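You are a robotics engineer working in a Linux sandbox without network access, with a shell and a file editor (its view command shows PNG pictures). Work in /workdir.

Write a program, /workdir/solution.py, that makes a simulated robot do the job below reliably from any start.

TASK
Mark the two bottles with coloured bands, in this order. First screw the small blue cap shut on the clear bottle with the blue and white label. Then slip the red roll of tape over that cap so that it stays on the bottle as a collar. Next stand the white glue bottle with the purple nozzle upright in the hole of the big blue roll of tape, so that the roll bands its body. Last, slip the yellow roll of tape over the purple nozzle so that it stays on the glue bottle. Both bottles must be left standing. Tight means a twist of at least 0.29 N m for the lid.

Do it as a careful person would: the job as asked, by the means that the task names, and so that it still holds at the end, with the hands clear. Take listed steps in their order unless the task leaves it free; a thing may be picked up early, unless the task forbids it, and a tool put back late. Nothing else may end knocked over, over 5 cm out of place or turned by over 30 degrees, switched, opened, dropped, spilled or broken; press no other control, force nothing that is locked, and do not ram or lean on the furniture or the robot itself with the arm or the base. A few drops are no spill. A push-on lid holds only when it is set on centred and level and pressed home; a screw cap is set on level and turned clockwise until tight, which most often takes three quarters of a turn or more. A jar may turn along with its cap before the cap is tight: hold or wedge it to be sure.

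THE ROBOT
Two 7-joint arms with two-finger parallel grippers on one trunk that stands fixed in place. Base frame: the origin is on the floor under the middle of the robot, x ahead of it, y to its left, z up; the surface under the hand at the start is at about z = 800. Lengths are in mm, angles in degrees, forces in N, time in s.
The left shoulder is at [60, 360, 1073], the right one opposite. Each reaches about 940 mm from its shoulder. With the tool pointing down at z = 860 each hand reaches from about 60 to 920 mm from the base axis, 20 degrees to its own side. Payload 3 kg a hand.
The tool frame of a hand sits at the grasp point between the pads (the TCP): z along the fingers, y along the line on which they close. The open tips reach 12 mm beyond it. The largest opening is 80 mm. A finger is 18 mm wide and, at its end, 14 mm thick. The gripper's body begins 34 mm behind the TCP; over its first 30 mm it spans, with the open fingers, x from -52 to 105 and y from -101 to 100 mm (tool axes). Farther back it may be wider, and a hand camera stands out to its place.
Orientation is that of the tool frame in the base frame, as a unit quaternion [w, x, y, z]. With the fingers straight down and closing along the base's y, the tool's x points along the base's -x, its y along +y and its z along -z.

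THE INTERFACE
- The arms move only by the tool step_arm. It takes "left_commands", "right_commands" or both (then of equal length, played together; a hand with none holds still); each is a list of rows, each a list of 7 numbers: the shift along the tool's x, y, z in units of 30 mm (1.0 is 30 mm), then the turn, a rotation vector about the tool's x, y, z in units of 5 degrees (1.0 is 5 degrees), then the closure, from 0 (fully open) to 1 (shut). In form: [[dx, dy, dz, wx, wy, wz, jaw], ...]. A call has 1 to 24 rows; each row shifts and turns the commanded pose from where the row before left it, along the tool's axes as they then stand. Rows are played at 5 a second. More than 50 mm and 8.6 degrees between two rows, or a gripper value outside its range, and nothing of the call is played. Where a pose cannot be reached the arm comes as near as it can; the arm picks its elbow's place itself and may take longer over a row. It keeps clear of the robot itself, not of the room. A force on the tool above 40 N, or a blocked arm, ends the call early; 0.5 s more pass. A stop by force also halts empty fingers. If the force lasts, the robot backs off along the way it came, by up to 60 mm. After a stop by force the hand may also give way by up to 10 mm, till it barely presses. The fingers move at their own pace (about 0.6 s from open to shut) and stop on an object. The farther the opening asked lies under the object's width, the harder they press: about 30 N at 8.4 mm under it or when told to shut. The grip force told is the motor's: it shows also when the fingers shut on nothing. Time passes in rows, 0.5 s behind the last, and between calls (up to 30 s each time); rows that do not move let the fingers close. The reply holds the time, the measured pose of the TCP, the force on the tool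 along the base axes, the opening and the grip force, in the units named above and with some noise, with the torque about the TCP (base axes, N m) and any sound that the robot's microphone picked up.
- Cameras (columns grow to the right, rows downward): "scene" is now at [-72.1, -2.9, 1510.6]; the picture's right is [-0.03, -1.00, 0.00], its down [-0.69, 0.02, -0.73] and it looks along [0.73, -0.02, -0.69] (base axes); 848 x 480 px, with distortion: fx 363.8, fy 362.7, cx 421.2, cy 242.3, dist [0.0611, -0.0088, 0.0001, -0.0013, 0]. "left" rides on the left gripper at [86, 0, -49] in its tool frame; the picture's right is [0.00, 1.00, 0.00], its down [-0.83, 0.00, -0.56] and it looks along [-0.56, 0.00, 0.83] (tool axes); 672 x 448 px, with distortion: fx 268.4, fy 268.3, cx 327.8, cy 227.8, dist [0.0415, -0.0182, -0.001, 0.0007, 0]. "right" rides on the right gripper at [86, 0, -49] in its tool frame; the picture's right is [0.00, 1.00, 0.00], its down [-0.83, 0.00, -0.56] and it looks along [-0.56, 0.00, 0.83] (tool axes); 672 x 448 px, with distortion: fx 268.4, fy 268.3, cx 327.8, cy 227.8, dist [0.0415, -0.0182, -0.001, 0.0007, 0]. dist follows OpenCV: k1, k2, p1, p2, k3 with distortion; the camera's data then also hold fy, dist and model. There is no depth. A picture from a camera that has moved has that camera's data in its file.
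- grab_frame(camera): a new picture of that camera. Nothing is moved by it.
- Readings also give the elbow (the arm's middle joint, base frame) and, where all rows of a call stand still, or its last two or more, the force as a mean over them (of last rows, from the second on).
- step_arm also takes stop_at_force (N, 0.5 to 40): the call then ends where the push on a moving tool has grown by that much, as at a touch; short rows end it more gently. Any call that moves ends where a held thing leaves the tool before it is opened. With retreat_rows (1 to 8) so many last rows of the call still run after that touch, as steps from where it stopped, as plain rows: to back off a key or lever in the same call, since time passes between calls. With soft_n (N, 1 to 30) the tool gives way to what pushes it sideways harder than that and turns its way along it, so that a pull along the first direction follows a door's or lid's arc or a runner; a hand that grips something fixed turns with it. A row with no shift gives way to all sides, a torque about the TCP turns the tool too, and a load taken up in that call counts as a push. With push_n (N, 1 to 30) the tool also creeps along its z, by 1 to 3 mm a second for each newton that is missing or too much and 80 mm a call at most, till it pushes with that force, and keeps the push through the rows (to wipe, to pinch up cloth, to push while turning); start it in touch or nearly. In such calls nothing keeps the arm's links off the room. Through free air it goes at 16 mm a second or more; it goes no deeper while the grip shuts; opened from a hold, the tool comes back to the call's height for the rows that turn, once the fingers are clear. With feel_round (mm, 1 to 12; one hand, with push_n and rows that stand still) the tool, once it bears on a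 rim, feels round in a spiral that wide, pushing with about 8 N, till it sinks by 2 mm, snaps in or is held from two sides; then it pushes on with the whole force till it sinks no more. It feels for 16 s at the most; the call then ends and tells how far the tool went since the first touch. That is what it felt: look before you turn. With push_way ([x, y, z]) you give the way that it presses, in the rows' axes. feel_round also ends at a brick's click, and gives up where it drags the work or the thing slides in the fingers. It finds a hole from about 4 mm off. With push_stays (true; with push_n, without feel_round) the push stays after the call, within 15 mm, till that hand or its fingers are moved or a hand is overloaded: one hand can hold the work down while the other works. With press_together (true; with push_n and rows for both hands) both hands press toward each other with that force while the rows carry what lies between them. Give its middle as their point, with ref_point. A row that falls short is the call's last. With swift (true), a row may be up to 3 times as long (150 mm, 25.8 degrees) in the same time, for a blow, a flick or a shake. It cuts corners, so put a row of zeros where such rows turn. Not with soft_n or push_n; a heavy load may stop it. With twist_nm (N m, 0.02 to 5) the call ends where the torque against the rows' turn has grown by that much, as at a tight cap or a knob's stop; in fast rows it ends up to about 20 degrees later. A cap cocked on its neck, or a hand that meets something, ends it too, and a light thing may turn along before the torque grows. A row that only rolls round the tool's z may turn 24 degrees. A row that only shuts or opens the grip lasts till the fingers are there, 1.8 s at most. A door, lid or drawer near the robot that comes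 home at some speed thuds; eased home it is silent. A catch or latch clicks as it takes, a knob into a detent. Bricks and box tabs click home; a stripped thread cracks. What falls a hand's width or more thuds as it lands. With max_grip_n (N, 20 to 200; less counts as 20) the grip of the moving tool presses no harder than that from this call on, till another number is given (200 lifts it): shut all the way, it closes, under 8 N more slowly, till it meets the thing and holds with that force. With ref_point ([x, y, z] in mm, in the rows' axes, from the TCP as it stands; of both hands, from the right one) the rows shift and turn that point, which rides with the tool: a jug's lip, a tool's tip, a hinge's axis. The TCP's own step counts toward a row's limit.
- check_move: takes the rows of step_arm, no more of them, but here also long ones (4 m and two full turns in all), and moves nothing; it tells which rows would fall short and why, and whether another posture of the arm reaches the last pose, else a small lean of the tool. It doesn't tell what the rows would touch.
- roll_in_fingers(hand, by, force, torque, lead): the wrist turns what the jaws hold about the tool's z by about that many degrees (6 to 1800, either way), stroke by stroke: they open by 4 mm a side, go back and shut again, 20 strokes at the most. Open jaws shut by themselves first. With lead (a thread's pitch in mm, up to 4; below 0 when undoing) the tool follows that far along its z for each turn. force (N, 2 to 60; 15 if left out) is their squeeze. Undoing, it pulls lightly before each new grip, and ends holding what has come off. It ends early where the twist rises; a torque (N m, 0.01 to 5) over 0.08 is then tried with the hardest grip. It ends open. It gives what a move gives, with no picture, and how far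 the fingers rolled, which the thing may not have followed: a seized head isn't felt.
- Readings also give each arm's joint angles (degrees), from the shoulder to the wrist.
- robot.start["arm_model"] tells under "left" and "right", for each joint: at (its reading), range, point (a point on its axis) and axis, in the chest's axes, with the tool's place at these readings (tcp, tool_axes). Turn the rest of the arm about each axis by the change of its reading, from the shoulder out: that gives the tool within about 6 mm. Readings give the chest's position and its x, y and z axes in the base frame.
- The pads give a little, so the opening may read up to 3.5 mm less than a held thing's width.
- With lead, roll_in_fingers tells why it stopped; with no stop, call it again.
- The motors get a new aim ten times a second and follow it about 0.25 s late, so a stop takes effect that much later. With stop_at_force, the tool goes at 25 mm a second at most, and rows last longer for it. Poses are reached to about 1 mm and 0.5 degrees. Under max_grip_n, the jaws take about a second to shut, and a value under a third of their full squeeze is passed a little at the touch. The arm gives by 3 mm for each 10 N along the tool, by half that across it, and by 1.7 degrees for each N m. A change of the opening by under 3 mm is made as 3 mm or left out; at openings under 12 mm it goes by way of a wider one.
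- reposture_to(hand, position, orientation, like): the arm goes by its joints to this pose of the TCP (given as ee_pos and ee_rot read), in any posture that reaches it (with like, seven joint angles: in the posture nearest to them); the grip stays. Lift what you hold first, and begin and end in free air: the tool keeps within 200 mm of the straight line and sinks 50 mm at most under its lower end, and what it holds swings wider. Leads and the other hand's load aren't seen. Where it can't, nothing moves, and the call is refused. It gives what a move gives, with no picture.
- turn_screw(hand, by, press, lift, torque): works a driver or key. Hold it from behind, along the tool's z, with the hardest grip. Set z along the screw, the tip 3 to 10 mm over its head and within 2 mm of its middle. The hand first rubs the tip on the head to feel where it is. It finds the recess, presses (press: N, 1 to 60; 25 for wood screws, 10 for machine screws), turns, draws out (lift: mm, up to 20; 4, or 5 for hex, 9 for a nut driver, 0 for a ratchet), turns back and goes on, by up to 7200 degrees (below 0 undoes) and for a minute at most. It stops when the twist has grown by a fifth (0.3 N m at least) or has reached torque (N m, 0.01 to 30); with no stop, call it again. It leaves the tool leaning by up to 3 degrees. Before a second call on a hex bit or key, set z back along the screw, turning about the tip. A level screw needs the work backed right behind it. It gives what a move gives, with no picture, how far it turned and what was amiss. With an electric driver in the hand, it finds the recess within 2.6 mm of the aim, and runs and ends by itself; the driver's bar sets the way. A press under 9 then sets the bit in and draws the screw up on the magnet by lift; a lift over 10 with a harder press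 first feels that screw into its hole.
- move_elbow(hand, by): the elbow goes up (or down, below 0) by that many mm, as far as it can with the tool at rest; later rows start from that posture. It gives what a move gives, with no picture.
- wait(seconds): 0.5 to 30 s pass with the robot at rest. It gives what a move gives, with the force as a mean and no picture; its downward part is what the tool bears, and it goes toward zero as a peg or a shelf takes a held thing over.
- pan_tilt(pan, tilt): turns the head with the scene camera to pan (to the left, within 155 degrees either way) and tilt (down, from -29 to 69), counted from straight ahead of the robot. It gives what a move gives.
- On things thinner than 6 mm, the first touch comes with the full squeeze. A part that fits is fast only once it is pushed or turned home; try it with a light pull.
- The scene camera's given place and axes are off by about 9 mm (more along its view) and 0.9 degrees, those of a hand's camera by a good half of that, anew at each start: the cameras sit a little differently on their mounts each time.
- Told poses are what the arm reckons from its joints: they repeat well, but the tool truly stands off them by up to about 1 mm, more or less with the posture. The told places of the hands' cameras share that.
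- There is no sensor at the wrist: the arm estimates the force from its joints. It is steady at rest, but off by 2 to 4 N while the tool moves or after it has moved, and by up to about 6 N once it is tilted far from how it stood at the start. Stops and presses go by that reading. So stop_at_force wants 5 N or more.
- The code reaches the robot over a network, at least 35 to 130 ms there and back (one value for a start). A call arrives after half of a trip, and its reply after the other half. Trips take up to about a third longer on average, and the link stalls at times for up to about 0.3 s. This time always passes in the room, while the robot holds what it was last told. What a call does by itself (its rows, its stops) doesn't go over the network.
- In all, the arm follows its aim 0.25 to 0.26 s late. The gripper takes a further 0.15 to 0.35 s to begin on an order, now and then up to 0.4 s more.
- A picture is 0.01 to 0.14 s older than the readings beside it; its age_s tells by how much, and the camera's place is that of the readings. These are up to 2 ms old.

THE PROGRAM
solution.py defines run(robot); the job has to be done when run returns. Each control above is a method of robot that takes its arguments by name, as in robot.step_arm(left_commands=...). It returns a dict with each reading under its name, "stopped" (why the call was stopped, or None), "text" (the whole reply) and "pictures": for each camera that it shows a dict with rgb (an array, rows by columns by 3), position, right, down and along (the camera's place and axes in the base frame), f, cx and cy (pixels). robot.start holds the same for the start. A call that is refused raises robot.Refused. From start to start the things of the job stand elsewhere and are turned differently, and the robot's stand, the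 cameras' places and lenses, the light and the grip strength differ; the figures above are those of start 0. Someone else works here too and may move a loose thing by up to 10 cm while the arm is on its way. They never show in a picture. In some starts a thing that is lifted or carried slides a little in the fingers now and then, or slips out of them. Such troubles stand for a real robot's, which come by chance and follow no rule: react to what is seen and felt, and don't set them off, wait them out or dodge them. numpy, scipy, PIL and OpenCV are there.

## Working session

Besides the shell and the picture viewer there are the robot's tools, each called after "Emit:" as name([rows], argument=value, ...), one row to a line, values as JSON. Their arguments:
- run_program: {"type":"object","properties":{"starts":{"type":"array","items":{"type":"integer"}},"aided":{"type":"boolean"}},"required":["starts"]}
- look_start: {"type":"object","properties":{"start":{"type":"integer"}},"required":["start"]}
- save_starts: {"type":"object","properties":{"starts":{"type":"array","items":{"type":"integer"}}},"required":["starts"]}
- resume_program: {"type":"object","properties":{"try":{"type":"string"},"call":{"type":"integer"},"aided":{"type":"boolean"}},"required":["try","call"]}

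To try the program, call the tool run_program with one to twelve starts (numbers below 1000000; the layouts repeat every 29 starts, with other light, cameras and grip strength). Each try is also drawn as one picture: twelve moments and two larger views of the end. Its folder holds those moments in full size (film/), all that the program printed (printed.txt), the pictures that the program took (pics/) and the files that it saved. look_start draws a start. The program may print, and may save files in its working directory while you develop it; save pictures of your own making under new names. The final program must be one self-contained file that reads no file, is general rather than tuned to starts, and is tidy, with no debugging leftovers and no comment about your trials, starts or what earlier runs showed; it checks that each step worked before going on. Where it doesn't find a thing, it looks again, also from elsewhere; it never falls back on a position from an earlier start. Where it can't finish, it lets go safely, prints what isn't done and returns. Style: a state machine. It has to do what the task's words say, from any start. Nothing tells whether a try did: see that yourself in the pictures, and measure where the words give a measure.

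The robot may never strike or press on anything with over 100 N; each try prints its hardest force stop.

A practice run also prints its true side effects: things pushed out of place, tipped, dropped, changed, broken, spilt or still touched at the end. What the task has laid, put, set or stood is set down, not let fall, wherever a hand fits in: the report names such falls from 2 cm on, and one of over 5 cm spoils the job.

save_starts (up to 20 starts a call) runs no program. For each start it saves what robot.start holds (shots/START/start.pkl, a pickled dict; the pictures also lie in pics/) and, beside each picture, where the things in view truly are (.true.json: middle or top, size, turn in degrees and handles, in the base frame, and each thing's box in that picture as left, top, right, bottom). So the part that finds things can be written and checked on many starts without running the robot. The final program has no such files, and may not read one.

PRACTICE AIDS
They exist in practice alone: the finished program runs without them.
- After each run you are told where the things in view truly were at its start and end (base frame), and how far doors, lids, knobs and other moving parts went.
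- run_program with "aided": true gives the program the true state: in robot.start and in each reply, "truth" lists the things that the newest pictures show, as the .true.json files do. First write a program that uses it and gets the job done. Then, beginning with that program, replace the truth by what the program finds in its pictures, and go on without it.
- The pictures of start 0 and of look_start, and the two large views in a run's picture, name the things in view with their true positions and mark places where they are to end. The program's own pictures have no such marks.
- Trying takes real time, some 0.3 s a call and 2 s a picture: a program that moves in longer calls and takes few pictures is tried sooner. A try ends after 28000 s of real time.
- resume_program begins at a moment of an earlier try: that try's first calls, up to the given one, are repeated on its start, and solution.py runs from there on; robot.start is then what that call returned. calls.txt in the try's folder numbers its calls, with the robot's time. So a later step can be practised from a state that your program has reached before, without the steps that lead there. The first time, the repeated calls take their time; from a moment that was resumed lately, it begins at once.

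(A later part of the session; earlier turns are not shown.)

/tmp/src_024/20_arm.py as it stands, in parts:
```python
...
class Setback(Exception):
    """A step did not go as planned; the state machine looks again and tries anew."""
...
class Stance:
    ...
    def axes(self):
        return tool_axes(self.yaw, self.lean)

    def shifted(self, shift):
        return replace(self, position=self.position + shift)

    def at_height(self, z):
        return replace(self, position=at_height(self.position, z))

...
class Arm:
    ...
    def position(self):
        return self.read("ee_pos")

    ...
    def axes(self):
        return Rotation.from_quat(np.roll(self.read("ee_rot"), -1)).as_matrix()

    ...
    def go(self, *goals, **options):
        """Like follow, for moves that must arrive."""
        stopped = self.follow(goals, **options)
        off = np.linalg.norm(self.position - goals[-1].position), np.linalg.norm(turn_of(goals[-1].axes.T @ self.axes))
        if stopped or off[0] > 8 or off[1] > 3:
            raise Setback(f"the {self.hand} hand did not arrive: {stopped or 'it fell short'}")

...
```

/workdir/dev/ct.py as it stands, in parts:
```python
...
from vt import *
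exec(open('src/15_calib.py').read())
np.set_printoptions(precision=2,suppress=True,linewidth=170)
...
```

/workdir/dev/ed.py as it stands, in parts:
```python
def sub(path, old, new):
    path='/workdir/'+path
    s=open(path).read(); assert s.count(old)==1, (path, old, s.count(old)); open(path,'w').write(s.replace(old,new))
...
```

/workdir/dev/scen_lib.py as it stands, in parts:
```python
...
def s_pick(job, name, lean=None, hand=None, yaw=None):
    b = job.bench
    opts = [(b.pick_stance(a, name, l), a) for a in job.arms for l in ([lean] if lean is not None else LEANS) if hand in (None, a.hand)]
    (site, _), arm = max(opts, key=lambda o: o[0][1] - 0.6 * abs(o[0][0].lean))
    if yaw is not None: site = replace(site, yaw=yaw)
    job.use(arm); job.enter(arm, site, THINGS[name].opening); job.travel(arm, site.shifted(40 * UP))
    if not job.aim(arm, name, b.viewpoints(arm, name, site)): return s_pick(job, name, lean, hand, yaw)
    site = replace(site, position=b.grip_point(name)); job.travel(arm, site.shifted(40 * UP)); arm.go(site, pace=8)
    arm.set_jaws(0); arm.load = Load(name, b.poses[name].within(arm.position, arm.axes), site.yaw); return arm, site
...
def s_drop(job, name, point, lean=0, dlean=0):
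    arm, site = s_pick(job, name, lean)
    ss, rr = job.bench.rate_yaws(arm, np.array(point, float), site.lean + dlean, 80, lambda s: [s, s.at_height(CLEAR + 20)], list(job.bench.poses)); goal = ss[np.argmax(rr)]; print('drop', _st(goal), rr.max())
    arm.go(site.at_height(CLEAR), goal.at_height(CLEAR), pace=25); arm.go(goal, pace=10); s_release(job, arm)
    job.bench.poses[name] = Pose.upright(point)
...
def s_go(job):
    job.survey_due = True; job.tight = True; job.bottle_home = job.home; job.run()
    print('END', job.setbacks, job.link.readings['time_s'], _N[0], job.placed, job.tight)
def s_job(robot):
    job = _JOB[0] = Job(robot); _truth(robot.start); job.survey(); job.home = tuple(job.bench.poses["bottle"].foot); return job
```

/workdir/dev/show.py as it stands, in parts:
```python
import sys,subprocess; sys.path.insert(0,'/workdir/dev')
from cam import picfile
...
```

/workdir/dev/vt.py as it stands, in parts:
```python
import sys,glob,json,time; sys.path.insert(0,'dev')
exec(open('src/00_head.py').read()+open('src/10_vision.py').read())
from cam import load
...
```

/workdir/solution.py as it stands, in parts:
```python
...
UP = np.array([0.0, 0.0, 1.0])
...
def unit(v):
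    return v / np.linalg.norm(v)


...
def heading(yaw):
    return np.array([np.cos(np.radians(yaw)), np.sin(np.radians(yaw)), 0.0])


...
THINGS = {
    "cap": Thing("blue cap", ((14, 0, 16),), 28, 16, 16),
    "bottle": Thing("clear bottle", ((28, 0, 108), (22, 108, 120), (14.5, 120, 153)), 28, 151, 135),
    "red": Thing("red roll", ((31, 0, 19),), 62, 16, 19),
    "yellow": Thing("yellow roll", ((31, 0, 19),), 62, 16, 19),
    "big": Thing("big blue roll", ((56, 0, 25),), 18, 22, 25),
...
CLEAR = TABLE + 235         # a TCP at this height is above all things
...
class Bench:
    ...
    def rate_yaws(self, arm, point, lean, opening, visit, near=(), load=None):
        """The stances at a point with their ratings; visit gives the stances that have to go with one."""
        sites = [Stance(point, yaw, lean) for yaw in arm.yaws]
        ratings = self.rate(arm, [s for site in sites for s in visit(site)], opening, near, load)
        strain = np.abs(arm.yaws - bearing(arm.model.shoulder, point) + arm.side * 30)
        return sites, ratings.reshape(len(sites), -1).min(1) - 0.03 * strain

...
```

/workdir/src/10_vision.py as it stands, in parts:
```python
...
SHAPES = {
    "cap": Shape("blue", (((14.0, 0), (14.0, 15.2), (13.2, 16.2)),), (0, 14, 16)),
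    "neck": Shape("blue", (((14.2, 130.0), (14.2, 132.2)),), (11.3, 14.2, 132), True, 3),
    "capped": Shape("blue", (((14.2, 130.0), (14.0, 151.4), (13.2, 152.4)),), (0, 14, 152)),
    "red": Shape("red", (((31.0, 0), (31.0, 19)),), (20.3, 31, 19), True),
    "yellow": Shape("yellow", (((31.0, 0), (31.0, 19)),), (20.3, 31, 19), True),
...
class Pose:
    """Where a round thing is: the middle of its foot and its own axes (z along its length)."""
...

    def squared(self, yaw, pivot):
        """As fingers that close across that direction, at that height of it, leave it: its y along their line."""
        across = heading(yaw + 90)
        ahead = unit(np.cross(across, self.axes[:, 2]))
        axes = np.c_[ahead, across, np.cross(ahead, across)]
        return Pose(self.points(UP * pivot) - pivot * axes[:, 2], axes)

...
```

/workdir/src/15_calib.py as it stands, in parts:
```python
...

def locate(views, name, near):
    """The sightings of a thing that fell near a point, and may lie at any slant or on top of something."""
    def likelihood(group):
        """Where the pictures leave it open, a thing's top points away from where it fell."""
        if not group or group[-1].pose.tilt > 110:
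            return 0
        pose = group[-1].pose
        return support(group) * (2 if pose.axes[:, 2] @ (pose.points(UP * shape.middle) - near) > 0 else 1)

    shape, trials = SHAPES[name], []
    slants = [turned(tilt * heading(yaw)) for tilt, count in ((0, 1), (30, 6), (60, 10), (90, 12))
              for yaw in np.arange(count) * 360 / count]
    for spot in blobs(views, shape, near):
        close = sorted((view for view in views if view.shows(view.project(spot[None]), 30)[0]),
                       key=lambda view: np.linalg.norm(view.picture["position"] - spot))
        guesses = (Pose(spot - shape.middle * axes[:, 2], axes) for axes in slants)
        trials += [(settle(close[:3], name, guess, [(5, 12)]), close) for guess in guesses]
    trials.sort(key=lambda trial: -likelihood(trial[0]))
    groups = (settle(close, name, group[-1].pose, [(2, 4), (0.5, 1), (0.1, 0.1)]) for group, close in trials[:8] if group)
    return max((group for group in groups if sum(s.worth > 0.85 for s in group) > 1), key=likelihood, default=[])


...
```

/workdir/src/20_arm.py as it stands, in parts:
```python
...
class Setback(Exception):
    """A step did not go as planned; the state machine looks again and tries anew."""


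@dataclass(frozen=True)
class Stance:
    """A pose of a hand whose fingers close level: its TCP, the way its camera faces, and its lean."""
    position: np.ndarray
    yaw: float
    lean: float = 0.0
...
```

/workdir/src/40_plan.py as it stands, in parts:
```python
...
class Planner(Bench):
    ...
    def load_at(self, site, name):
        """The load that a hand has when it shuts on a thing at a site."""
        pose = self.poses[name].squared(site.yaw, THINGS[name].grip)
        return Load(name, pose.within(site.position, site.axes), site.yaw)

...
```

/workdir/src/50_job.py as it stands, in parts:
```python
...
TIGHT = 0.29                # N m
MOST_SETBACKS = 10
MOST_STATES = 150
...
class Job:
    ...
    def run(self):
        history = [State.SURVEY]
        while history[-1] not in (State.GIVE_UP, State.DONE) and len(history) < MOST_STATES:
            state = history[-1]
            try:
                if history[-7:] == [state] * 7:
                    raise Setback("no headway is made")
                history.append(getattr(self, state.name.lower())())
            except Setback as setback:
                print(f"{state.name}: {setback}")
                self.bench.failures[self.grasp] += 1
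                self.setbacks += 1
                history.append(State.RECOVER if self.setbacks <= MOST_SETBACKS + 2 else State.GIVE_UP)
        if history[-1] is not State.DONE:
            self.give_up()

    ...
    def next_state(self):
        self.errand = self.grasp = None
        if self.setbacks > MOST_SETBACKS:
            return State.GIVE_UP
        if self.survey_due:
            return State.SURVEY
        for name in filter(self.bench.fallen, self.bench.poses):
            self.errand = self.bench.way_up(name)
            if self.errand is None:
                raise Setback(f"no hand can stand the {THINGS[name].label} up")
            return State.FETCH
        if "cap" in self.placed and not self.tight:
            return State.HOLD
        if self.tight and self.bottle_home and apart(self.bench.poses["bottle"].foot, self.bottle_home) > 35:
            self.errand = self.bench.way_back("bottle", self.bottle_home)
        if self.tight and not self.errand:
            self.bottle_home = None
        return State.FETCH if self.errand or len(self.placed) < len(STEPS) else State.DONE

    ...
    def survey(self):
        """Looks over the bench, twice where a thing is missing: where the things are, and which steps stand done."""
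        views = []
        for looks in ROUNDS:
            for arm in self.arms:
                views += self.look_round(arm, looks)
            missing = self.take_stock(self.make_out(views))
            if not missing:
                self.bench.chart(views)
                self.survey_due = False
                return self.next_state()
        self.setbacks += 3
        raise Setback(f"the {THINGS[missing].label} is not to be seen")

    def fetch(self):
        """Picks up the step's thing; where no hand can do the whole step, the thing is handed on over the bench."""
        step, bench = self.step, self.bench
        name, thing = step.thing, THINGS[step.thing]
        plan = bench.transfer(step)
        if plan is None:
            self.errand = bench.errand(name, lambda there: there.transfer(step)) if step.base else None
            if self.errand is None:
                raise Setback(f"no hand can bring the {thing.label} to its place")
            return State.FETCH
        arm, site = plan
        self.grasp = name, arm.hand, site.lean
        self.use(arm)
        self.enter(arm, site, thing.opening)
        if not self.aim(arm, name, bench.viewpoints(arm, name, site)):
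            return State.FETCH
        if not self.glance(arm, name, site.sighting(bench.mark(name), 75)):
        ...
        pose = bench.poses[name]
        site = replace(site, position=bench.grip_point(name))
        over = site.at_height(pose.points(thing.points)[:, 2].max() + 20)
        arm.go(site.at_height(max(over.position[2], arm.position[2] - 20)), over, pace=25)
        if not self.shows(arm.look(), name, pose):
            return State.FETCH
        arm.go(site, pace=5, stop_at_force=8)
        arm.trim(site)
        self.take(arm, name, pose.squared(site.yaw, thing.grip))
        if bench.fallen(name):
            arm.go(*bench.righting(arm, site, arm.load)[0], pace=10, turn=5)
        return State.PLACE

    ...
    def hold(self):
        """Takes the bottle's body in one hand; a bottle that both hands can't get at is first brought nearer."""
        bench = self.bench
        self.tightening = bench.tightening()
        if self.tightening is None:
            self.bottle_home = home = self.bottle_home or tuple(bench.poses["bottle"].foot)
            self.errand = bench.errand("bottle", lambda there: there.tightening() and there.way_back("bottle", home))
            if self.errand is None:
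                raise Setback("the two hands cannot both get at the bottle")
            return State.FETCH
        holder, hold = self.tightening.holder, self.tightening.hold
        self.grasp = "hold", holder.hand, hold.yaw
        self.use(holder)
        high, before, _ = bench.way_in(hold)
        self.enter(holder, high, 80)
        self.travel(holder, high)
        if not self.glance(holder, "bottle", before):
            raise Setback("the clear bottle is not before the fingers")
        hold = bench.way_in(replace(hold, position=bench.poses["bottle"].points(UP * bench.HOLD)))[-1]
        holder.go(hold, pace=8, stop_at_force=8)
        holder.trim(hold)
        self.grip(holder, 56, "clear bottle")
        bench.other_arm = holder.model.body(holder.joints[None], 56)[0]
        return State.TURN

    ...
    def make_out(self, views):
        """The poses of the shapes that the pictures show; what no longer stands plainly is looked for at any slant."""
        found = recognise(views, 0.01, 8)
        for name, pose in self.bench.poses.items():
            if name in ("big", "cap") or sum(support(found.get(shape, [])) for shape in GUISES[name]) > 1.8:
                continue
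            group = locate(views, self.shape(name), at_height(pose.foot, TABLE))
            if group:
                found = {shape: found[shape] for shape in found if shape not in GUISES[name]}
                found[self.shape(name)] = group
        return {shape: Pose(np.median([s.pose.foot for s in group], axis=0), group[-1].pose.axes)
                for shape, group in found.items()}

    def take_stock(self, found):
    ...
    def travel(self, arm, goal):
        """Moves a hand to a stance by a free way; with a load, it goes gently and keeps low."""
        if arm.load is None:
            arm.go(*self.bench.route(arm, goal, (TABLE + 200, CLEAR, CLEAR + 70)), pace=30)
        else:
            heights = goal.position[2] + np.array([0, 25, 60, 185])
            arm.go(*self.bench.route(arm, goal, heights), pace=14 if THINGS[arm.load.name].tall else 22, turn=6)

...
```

```bash
cd /workdir && python3 - <<'E'
import sys; sys.path.insert(0,'dev')
from ed import *
sub('src/10_vision.py','''    def squared(self, yaw, pivot):
        """As fingers that close across that direction, at that height of it, leave it: its y along their line."""
        across = heading(yaw + 90)
        ahead = unit(np.cross(across, self.axes[:, 2]))
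''','''    def squared(self, across, pivot):
        """Turned about the point at that height till it lies square to a line, with its own y along that line."""
        ahead = unit(np.cross(across, self.axes[:, 2]))
''')
sub('src/40_plan.py','squared(site.yaw, THINGS[name].grip)','squared(site.axes[:, 1], THINGS[name].grip)')
sub('src/50_job.py','pose.squared(site.yaw, thing.grip)','pose.squared(site.axes[:, 1], thing.grip)')
sub('src/15_calib.py','''def locate(views, name, near):''','''def pose_of(group):
    """The pose on which a group of sightings agree; a thing that is nearly level lies flat."""
    pose = Pose(np.median([s.pose.foot for s in group], axis=0), group[-1].pose.axes)
    return pose.squared(UP, SHAPES[group[-1].name].middle) if pose.tilt > 78 else pose


def locate(views, name, near):''')
sub('src/50_job.py','''        return {shape: Pose(np.median([s.pose.foot for s in group], axis=0), group[-1].pose.axes)
                for shape, group in found.items()}
''','''        return {shape: pose_of(group) for shape, group in found.items()}
''')
sub('src/20_arm.py','''    """A step did not go as planned; the state machine looks again and tries anew."""
''','''    """A step did not go as planned; the state machine looks again and tries anew."""
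    weight = 1


class Impasse(Setback):
    """A setback that a new look is not likely to mend."""
    weight = 3
''')
sub('src/50_job.py','''                self.setbacks += 1
''','''                self.setbacks += setback.weight
''')
sub('src/50_job.py','''        self.setbacks += 3
        raise Setback(f"the {THINGS[missing].label} is not to be seen")''','''        raise Impasse(f"the {THINGS[missing].label} is not to be seen")''')
sub('src/50_job.py','raise Setback(f"no hand can stand','raise Impasse(f"no hand can stand')
sub('src/50_job.py','raise Setback(f"no hand can bring','raise Impasse(f"no hand can bring')
sub('src/50_job.py','raise Setback("the two hands cannot','raise Impasse("the two hands cannot')
sub('src/50_job.py','MOST_SETBACKS = 10','MOST_SETBACKS = 12')
sub('src/50_job.py','MOST_SETBACKS + 2 else','MOST_SETBACKS + 3 else')
E
cat > dev/scen.py <<'E'
def run(robot):
    job = s_job(robot); b = job.bench
    for way, out in ((-100, 64), (170, 66), (-30, 68)):
        s_drop(job, 'yellow', b.poses['big'].foot + out * heading(way) + 50 * UP, 30)
        job.setbacks = 0; s_go(job)
        if 'yellow' not in job.placed: break
        job.placed.discard('yellow'); SHAPES['yellow'], keep = SHAPES['yellow'], None
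E
python3 - <<'E'
import sys; sys.path.insert(0,'/workdir/dev')
from ed import *
sub('dev/scen_lib.py',"job.travel(arm, site.shifted(40 * UP))\n    if not","job.travel(arm, site.at_height(max(site.position[2] + 40, b.poses[name].foot[2] + 90)))\n    if b.poses[name].foot[2] < 850 and not")
sub('dev/scen_lib.py',"job.travel(arm, site.shifted(40 * UP)); arm.go(site, pace=8)","job.travel(arm, site.shifted(75 * UP)); arm.go(site, pace=8)")
sub('dev/scen_lib.py',"list(job.bench.poses)); goal","list(job.bench.poses), margin=12) if 0 else job.bench.rate_yaws(arm, np.array(point, float), site.lean + dlean, 80, lambda s: [s, s.at_height(CLEAR + 20)], ['big', name]); goal")
sub('dev/scen_lib.py',"job.bench.rate_yaws(arm, np.array(point, float), site.lean + dlean, 80, lambda s: [s, s.at_height(CLEAR + 20)], list(job.bench.poses), margin=12) if 0 else ","")
E
cat > dev/scen.py <<'E'
def run(robot):
    job = s_job(robot); b = job.bench
    for way, out, lean in ((-100, 66, 30), (180, 68, 30), (-40, 68, 30)):
        s_drop(job, 'yellow', b.poses['big'].foot + out * heading(way) + 48 * UP, lean)
        job.setbacks = 0; s_go(job)
        if 'yellow' not in job.placed: break
E
cat src/*.py dev/tail.py dev/scen_lib.py dev/scen.py > solution.py; python3 -c "import solution"
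```

```text
(no output)
```

Emit:
resume_program(try="024_start39", call=167, aided=true)

```text
start 39: the program crashed; ended at 363 s after 39 calls; force stops 0; side effects: insulating tape is still touched; picture: runs/033_start39/film.png
truly, at the start (base frame, mm): alcohol bottle middle [707.0, 78.0, 874.0], turned 118.0 degrees; insulating tape middle [675.0, 289.0, 809.0], turned 30.0 degrees; glue bottle middle [721.0, -248.0, 887.0], turned 91.0 degrees; masking tape middle [654.0, -62.0, 812.0], turned 68.0 degrees; insulating tape middle [610.0, -483.0, 809.0], turned -115.0 degrees; lid middle [670.0, 200.0, 808.0], turned -90.0 degrees
truly, at the end (base frame, mm): alcohol bottle middle [706.0, 78.0, 874.0], turned 106.0 degrees; insulating tape middle [707.0, 78.0, 930.0], turned 16.0 degrees; glue bottle middle [656.0, -62.0, 887.0], turned 91.0 degrees; masking tape middle [654.0, -62.0, 812.0], turned 68.0 degrees; insulating tape middle [675.0, -487.0, 809.0], turned -115.0 degrees; anticlockwise spare propeller middle [630.0, -660.0, 803.0], turned -96.0 degrees; tail tricopter motor middle [927.0, -483.0, 866.0], turned to -0.0 degrees (shut 0.0, open 360.0); right tricopter motor middle [960.0, -229.0, 822.0], turned to -0.0 degrees (shut 0.0, open 360.0); tricopter frame middle [1049.0, -354.0, 835.0], turned -180.0 degrees
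truly, parts that move: arming switch slides from 0 (shut) to 10 (open) mm: 0 at the start, 0 to 0 on the way, 0 at the end; beeper switch slides from 0 (shut) to 10 (open) mm: 0 at the start, 0 to 0 on the way, 0 at the end; pitch stick turns from -26 (shut) to 26 (open) degrees: 0 at the start, 0 to 0 on the way, 0 at the end; throttle stick turns from -26 (shut) to 26 (open) degrees: -26 at the start, -26 to -26 on the way, -26 at the end; radio power switch slides from 0 (shut) to 10 (open) mm: 0 at the start, 0 to 0 on the way, 0 at the end; front left motor turns from 0 (shut) to 360 (open) degrees: -0 at the start, -0 to -0 on the way, -0 at the end; flight camera turns from 0 (shut) to 50 (open) degrees: 17 at the start, 17 to 17 on the way, 17 at the end; tail tricopter motor turns from 0 (shut) to 360 (open) degrees: -0 at the start, -0 to -0 on the way, -0 at the end
Traceback (most recent call last):
  File "solution.py", line 1743, in run
    s_drop(job, 'yellow', b.poses['big'].foot + out * heading(way) + 48 * UP, lean)
    ~~~~~~^^^^^^^^^^^^^^^^^^^^^^^^^^^^^^^^^^^^^^^^^^^^^^^^^^^^^^^^^^^^^^^^^^^^^^^^^
  File "solution.py", line 1721, in s_drop
    arm, site = s_pick(job, name, lean)
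                ~~~~~~^^^^^^^^^^^^^^^^^
  File "solution.py", line 1716, in s_pick
    site = replace(site, position=b.grip_point(name)); job.travel(arm, site.shifted(75 * UP)); arm.go(site, pace=8)
                                                                                               ~~~~~~^^^^^^^^^^^^^^
  File "solution.py", line 670, in go
    raise Setback(f"the {self.hand} hand did not arrive: {stopped or 'it fell short'}")
<run_path>.Setback: the right hand did not arrive: it fell short
```

```bash
cd /workdir && grep -v "found\|placed\|^    {\|stop at\|TRUE cap" runs/033_start39/log.txt | cut -c1-130 | uniq | head -70
```

```text
#0 t=274 SURVEY
    #37 find yellow off 0.2 worth 1.00 err [-0.1 -0.2]
      #39 TRUE yellow [ 610. -483.  809.] -> [ 675. -487.  809.] tilt 0
      #39 OFF [ 2.4 -1.2 14. ] [ 2.9  0.  -1.6] [ -16.6   25.5    0.4  124.5   58.5   33.5 -128. ]
```

```bash
cd /workdir && cat mk.sh && wc -l src/*.py dev/*.py && ls runs | tail -15
```

```text
#!/bin/sh
cd /workdir
if [ "$1" = final ]; then cat src/*.py > solution.py; else cat src/*.py dev/tail.py > solution.py; fi
python3 -c "import solution"
    61 src/00_head.py
   282 src/10_vision.py
   105 src/15_calib.py
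   266 src/20_arm.py
   173 src/30_bench.py
   215 src/40_plan.py
   492 src/50_job.py
    55 dev/base.py
    28 dev/cam.py
    26 dev/ct.py
     9 dev/ed.py
    19 dev/k1.py
    27 dev/kin.py
    25 dev/lib.py
    43 dev/loc.py
    15 dev/m1.py
    10 dev/m2.py
    12 dev/mont.py
     6 dev/scen.py
    34 dev/scen_lib.py
     5 dev/show.py
    16 dev/sum.py
    17 dev/survey_test.py
    15 dev/t1.py
    22 dev/t10.py
    11 dev/t10b.py
    26 dev/t11.py
    16 dev/t12.py
    17 dev/t13.py
    24 dev/t14.py
    19 dev/t15.py
    10 dev/t16.py
    22 dev/t2.py
    18 dev/t3.py
    28 dev/t4.py
    23 dev/t5.py
    16 dev/t6.py
    19 dev/t7.py
    20 dev/t8.py
    27 dev/t9.py
   111 dev/tail.py
    28 dev/vt.py
    12 dev/zoom.py
  2425 total
024_start40
024_start41
024_start42
024_start44
024_start45
024_start46
025_start32
026_start39
027_start39
028_start39
029_start39
030_start39
031_start39
032_start39
033_start39
```

```bash
cd /workdir && cat src/00_head.py src/10_vision.py
```

```text
"""Band two bottles: screw the cap on, collar it, stand the glue in the big roll, band its nozzle.

The job is a state machine (class Job). Things are found with the hand cameras by fitting the
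outlines of round bodies to colour edges. Grasps are chosen with a model of the arms that keeps
them clear of everything seen. Lengths are in mm, angles in degrees, all in the base frame.
"""
import itertools
from collections import Counter
from copy import copy
from dataclasses import dataclass, replace
from enum import Enum

import cv2
import numpy as np
from scipy.ndimage import gaussian_filter
from scipy.optimize import least_squares
from scipy.spatial.distance import cdist
from scipy.spatial.transform import Rotation

TABLE = 800.0
WORK_AREA = (780, 0), (280, 700)        # its middle and half its size
UP = np.array([0.0, 0.0, 1.0])
HANDS = ("left", "right")


def unit(v):
    return v / np.linalg.norm(v)


def turned(vector):
    """The rotation matrix of a rotation vector in degrees."""
    return cv2.Rodrigues(np.radians(np.asarray(vector, float)))[0]


def turn_of(matrix):
    """The rotation vector, in degrees, of a rotation matrix."""
    return Rotation.from_matrix(matrix).as_rotvec(degrees=True)


def tool_axes(yaw, lean=0.0):
    """Tool axes with the camera looking towards yaw and the fingers leant that way from straight down."""
    return turned([0, 0, yaw]) @ turned([0, -lean, 0]) @ np.diag([-1.0, 1.0, -1.0])


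def heading(yaw):
    return np.array([np.cos(np.radians(yaw)), np.sin(np.radians(yaw)), 0.0])


def at_height(xy, z):
    return np.array([xy[0], xy[1], z], float)


def apart(a, b):
    """The level distance between two points."""
    return float(np.hypot(a[0] - b[0], a[1] - b[1]))


def bearing(a, b):
    """The level direction from a to b."""
    return float(np.degrees(np.arctan2(b[1] - a[1], b[0] - a[0])))


# ---------------------------------------------------------------------------------- seeing

@dataclass(frozen=True)
class Shape:
    """The coloured part of a round thing: convex pieces made of (radius, height) circles."""
    colour: str
    pieces: tuple
    face: tuple             # inner radius, outer radius and height of the face seen from above
    hole: bool = False      # the face's inner rim is a sharp colour edge too
    depth: float = 99.0     # how far behind its middle it is sure to show its colour

    @property
    def points(self):
        return np.vstack([circle(*c) for piece in self.pieces for c in piece])

    @property
    def middle(self):
        return np.mean([height for _, height in self.pieces[0]])


SHAPES = {
    "cap": Shape("blue", (((14.0, 0), (14.0, 15.2), (13.2, 16.2)),), (0, 14, 16)),
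    "neck": Shape("blue", (((14.2, 130.0), (14.2, 132.2)),), (11.3, 14.2, 132), True, 3),
    "capped": Shape("blue", (((14.2, 130.0), (14.0, 151.4), (13.2, 152.4)),), (0, 14, 152)),
    "red": Shape("red", (((31.0, 0), (31.0, 19)),), (20.3, 31, 19), True),
    "yellow": Shape("yellow", (((31.0, 0), (31.0, 19)),), (20.3, 31, 19), True),
    "collared": Shape("red", (((31.0, 121), (31.0, 140)),), (20.3, 31, 140), True),
    "banded": Shape("yellow", (((31.0, 121), (31.0, 140)),), (20.3, 31, 140), True),
    "big": Shape("blue", (((56.0, 0), (56.0, 25)),), (40.3, 56, 25), True),
    "glue": Shape("purple", (((13.7, 134.5), (13.7, 149), (7, 152.5)), ((6.5, 152.5), (3.4, 175))), (0, 13.7, 150)),
}
RIVALS = (("cap",), ("neck", "capped"), ("red", "collared"), ("yellow", "banded"), ("glue",), ("big",))
AROUND = np.linspace(0, 2 * np.pi, 60, endpoint=False)


def circle(radius, height):
    return np.c_[radius * np.cos(AROUND), radius * np.sin(AROUND), np.full(len(AROUND), height)]


def sample(image, uv):
    uv = uv.astype(np.float32)
    if uv.ndim == 2:
        return sample(image, uv[None])[0]
    return cv2.remap(image, uv[..., 0], uv[..., 1], cv2.INTER_LINEAR, borderMode=cv2.BORDER_REPLICATE)


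@dataclass
class Pose:
    """Where a round thing is: the middle of its foot and its own axes (z along its length)."""
    foot: np.ndarray
    axes: np.ndarray

    @classmethod
    def upright(cls, xy, z=TABLE):
        return cls(at_height(xy, z), np.eye(3))

    @property
    def tilt(self):
        return float(np.degrees(np.arccos(np.clip(self.axes[2, 2], -1, 1))))

    @property
    def standing(self):
        return self.tilt < 5

    def points(self, own):
        return own @ self.axes.T + self.foot

    def nudged(self, step, pivot=0.0):
        """Shifted by step[:3] along its own axes and tilted by step[3:] about the point at that height."""
        axes = self.axes @ turned([step[3], step[4], 0])
        return Pose(self.points(step[:3]) + pivot * (self.axes[:, 2] - axes[:, 2]), axes)

    def squared(self, across, pivot):
        """Turned about the point at that height till it lies square to a line, with its own y along that line."""
        ahead = unit(np.cross(across, self.axes[:, 2]))
        axes = np.c_[ahead, across, np.cross(ahead, across)]
        return Pose(self.points(UP * pivot) - pivot * axes[:, 2], axes)

    def carried(self, position, axes):
        """This pose, given in a frame at that position with those axes, in the base frame."""
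        return Pose(position + axes @ self.foot, axes @ self.axes)

    def within(self, position, axes):
        """This pose in the frame at that position with those axes."""
        return Pose((self.foot - position) @ axes, axes.T @ self.axes)


class View:
    """One picture with its camera; mount is the correction of the camera's told place."""

    def __init__(self, picture, mount):
        self.picture = picture
        self.told = np.array([picture["right"], picture["down"], picture["along"]], float)
        self.mount = mount
        rgb = cv2.GaussianBlur(picture["rgb"].astype(np.float32), (0, 0), 0.7)
        self.rgb = rgb / self.white(rgb)
        self.hidden = np.zeros(rgb.shape[:2], np.uint8)
        self.maps = {}

    @staticmethod
    def white(rgb):
        """The colour of the bench: the brighter half of the nearly grey pixels."""
        pixels = rgb[::4, ::4].reshape(-1, 3)
        top = pixels.max(1)
        chroma = (top - pixels.min(1)) / (top + 1)
        lit = top > 0.45 * np.percentile(top, 97)
        grey = pixels[lit & (chroma <= max(0.3, np.percentile(chroma[lit], 20)))]
        return np.median(grey[grey.sum(1) >= np.median(grey.sum(1))], axis=0) + 1

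    def corrected(self, mount):
        return self.picture["position"] + mount[:3] @ self.told, turned(mount[3:]) @ self.told

    def project(self, points, mount=None):
        """Pixels of base-frame points; those behind the camera land far outside the picture."""
        position, axes = self.corrected(self.mount if mount is None else mount)
        p = self.picture
        local = (points - position) @ axes.T
        depth = np.maximum(local[..., 2], 1e-3)
        x, y = np.clip(local[..., 0] / depth, -1.9, 1.9), np.clip(local[..., 1] / depth, -1.4, 1.4)
        k1, k2, p1, p2, k3 = p["dist"]
        r2 = np.minimum(x * x + y * y, 2.6)
        gain = 1 + r2 * (k1 + r2 * (k2 + r2 * k3))
        return np.stack([p["f"] * (x * gain + 2 * p1 * x * y + p2 * (r2 + 2 * x * x)) + p["cx"],
                         p["fy"] * (y * gain + 2 * p2 * x * y + p1 * (r2 + 2 * y * y)) + p["cy"]], -1)

    def shows(self, uv, border=4):
        rows, cols = self.hidden.shape
        inside = (uv[..., 0] > border) & (uv[..., 0] < cols - 1 - border) \
            & (uv[..., 1] > border) & (uv[..., 1] < rows - 1 - border)
        return inside & (sample(self.hidden, uv) == 0)

    def without(self, points):
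        """This view with what lies behind the convex body round these points marked as not to be seen."""
        view = copy(self)
        view.hidden = self.hidden.copy()
        hull = cv2.convexHull(np.round(self.project(points)).astype(np.int32))
        cv2.fillConvexPoly(view.hidden, hull, 255)
        cv2.polylines(view.hidden, [hull], True, 255, 5)
        return view

    def colour(self, name):
        """How much of a colour each pixel holds: as an amount (for edges) and from 0 to 1."""
        if name not in self.maps:
            r, g, b = self.rgb.transpose(2, 0, 1)
            amount, pure, full = {
                "blue": lambda: (b - r, np.minimum(b - r, 5 * (g - r)), 0.45),
                "red": lambda: (r - g, r - np.maximum(g, b) - np.maximum(g - b, 0), 0.45),
                "yellow": lambda: (g - b, np.minimum(g - b, 3 * (g - b) - 3 * (r - g)), 0.50),
                "purple": lambda: ((r + b) / 2 - g, np.minimum(r, b) - g, 0.20),
            }[name]()
            self.maps[name] = amount, np.clip(pure / (self.rgb.max(2) + 0.08) / full, 0, 1)
        return self.maps[name]

    def looks_down_on(self, shape, pose):
        """Whether the thing's face is seen steeply enough to show its colour."""
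        return unit(self.picture["position"] - pose.points(UP * shape.face[2])) @ pose.axes[:, 2] > 0.35

    def outline(self, shape, pose):
        """Points on the thing's outline in its own frame, and the picture's outward normals there."""
        hulls, parts = [], []
        for piece in shape.pieces:
            own = np.vstack([circle(*c) for c in piece])
            uv = self.project(pose.points(own)).astype(np.float32)
            order = cv2.convexHull(uv, returnPoints=False)[:, 0]
            order = np.r_[order, order[0]]
            along = np.r_[0, np.cumsum(np.linalg.norm(np.diff(uv[order], axis=0), axis=1))]
            steps = np.linspace(0, along[-1], int(np.clip(along[-1] / 2, 24, 100)), endpoint=False)
            parts.append(np.stack([np.interp(steps, along, own[order, k]) for k in range(3)], 1))
            hulls.append(uv[order])
        if shape.hole and self.looks_down_on(shape, pose):
            parts.append(circle(shape.face[0], shape.face[2]))
        points, normals = [], []
        for i, own in enumerate(parts):
            uv = self.project(pose.points(own))
            tangent = np.roll(uv, -1, 0) - np.roll(uv, 1, 0)
            normal = tangent[:, ::-1] * [1, -1] / (np.linalg.norm(tangent, axis=1)[:, None] + 1e-9)
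            normal *= np.sign(np.sum(normal * (uv - uv.mean(0)))) * (1 if i < len(hulls) else -1)
            keep = self.shows(uv)
            for j, hull in enumerate(hulls):
                if i < len(hulls) and i != j:
                    keep &= np.array([cv2.pointPolygonTest(hull, tuple(p), True) < -1 for p in uv])
            points.append(own[keep])
            normals.append(normal[keep])
        points = np.vstack(points)
        return points, np.vstack(normals), len(points) / sum(map(len, parts))

    def edges(self, colour, uv, normals, reach):
        """Where the colour ends along each normal, within reach pixels, and whether it ends at all."""
        amount, share = self.colour(colour)
        offsets = np.arange(-reach - 2, reach + 2.01, 0.5)
        grid = uv[:, None] + offsets[None, :, None] * normals[:, None]
        profile, held = sample(amount, grid), sample(share, grid)
        fall = np.maximum(profile[:, :-2] - profile[:, 2:], 0)
        offsets = offsets[1:-1]
        best = np.argmax((fall * np.exp(-0.5 * (offsets / reach) ** 2))[:, 3:-3], axis=1) + 3
        rows = np.arange(len(uv))
        near = best[:, None] + np.arange(-3, 4)
        weight = fall[rows[:, None], near] ** 2 + 1e-12
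        shift = (weight * offsets[near]).sum(1) / weight.sum(1)
        inner, outer = held[rows, best - 2], held[rows, best + 4]
        return uv + shift[:, None] * normals, (inner > 0.25) & (outer < 0.7 * inner)

    def fit(self, name, guess, slack, reach=8.0):
        """Fits a shape near a guess; slack is how far shift (3) and tilt (2) may be off. May give None."""
        shape, slack = SHAPES[name], np.asarray(slack, float)
        pivot, step = shape.middle, np.zeros(5)
        for span in (reach, reach, max(0.6 * reach, 3), max(0.3 * reach, 3), 2.5, 2.0):
            own, normals, in_view = self.outline(shape, guess.nudged(step, pivot))
            if len(own) < 12:
                return None
            found, good = self.edges(shape.colour, self.project(guess.nudged(step, pivot).points(own)), normals, span)
            if good.sum() < 8:
                return None

            def misses(s):
                return np.sum((self.project(guess.nudged(s, pivot).points(own)) - found) * normals, 1)

            miss = misses(step)
            slope = np.stack([(misses(step + 0.1 * e) - miss) / 0.1 for e in np.eye(5)], 1)
            change = np.zeros(5)
            for _ in range(4):
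                weight = 0.3 * good / (1 + ((miss + slope @ change) / (0.35 * span)) ** 2) ** 2
                change = -np.linalg.solve(slope.T @ (weight[:, None] * slope) + np.diag(slack ** -2),
                                          slope.T @ (weight * miss) + step / slack ** 2)
            step = step + change
        pose = guess.nudged(step, pivot)
        good &= np.abs(miss + slope @ change) < 1.3
        away = heading(bearing((self.picture["position"] - pose.foot) @ pose.axes, (0, 0)))
        face = circle(np.mean(shape.face[:2]), shape.face[2] if self.looks_down_on(shape, pose) else pivot)
        face = self.project(pose.points(face[face @ away < shape.depth]))
        filled = sample(self.colour(shape.colour)[1], face)[self.shows(face)]
        sure = own @ away < shape.depth
        quality = good[sure].sum() / max(sure.sum(), 12) * (np.mean(filled > 0.25) if len(filled) else 1)
        return Sighting(name, pose, float(quality), in_view, self, own[good], normals[good], found[good])

    def candidates(self, name, foot, middle, half, count):
        """The likeliest places of an upright thing with its foot at that height, within a box."""
        shape = SHAPES[name]
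        inner, outer, height = shape.face
        cell = 1.0 if outer - inner < 5 else 2.0
        xs, ys = (np.arange(m - h - outer, m + h + outer, cell) for m, h in zip(middle, half))
        uv = self.project(np.stack(np.broadcast_arrays(xs[:, None], ys[None], foot + height), -1))
        flat = sample(self.colour(shape.colour)[1], uv) * self.shows(uv, 0)
        ticks = np.arange(-int(outer / cell) - 4, int(outer / cell) + 5) * cell
        radius = np.hypot(ticks[:, None], ticks[None])
        face = (radius >= inner) & (radius <= outer)
        round_it = (radius > outer + cell) & (radius <= outer + 4 * cell)
        kernel = face / face.sum() - 0.7 * round_it / round_it.sum()
        if inner:
            within = (radius < inner - cell) & (radius > inner - 5 * cell)
            kernel -= 0.5 * within / within.sum()
        score = cv2.filter2D(flat.astype(np.float32), -1, kernel, borderType=cv2.BORDER_CONSTANT)
        places = []
        while len(places) < count and score.max() > 0.12:
            i, j = np.unravel_index(np.argmax(score), score.shape)
            places.append((xs[i], ys[j]))
            cv2.circle(score, (int(j), int(i)), int(outer / cell), 0, -1)
        return places

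    def search(self, name, middle, half, foot=TABLE, rise=1.0):
        """Fair sightings of an upright thing within a box; rise is the slack of its height."""
        fits = [self.fit(name, Pose.upright(xy, foot), [20, 20, rise, 0.01, 0.01])
                for xy in self.candidates(name, foot, middle, half, 6)]
        return [s for s in fits if s and s.worth > 0.5]


@dataclass
class Sighting:
    name: str
    pose: Pose
    quality: float          # the share of the outline in view that lies on a colour edge
    in_view: float          # the share of the outline that the picture can show
    view: View
    own: np.ndarray         # the matched outline points, their normals and the edges found
    normals: np.ndarray
    found: np.ndarray

    @property
    def worth(self):
        return self.quality * min(1.0, 0.3 + self.in_view)
```

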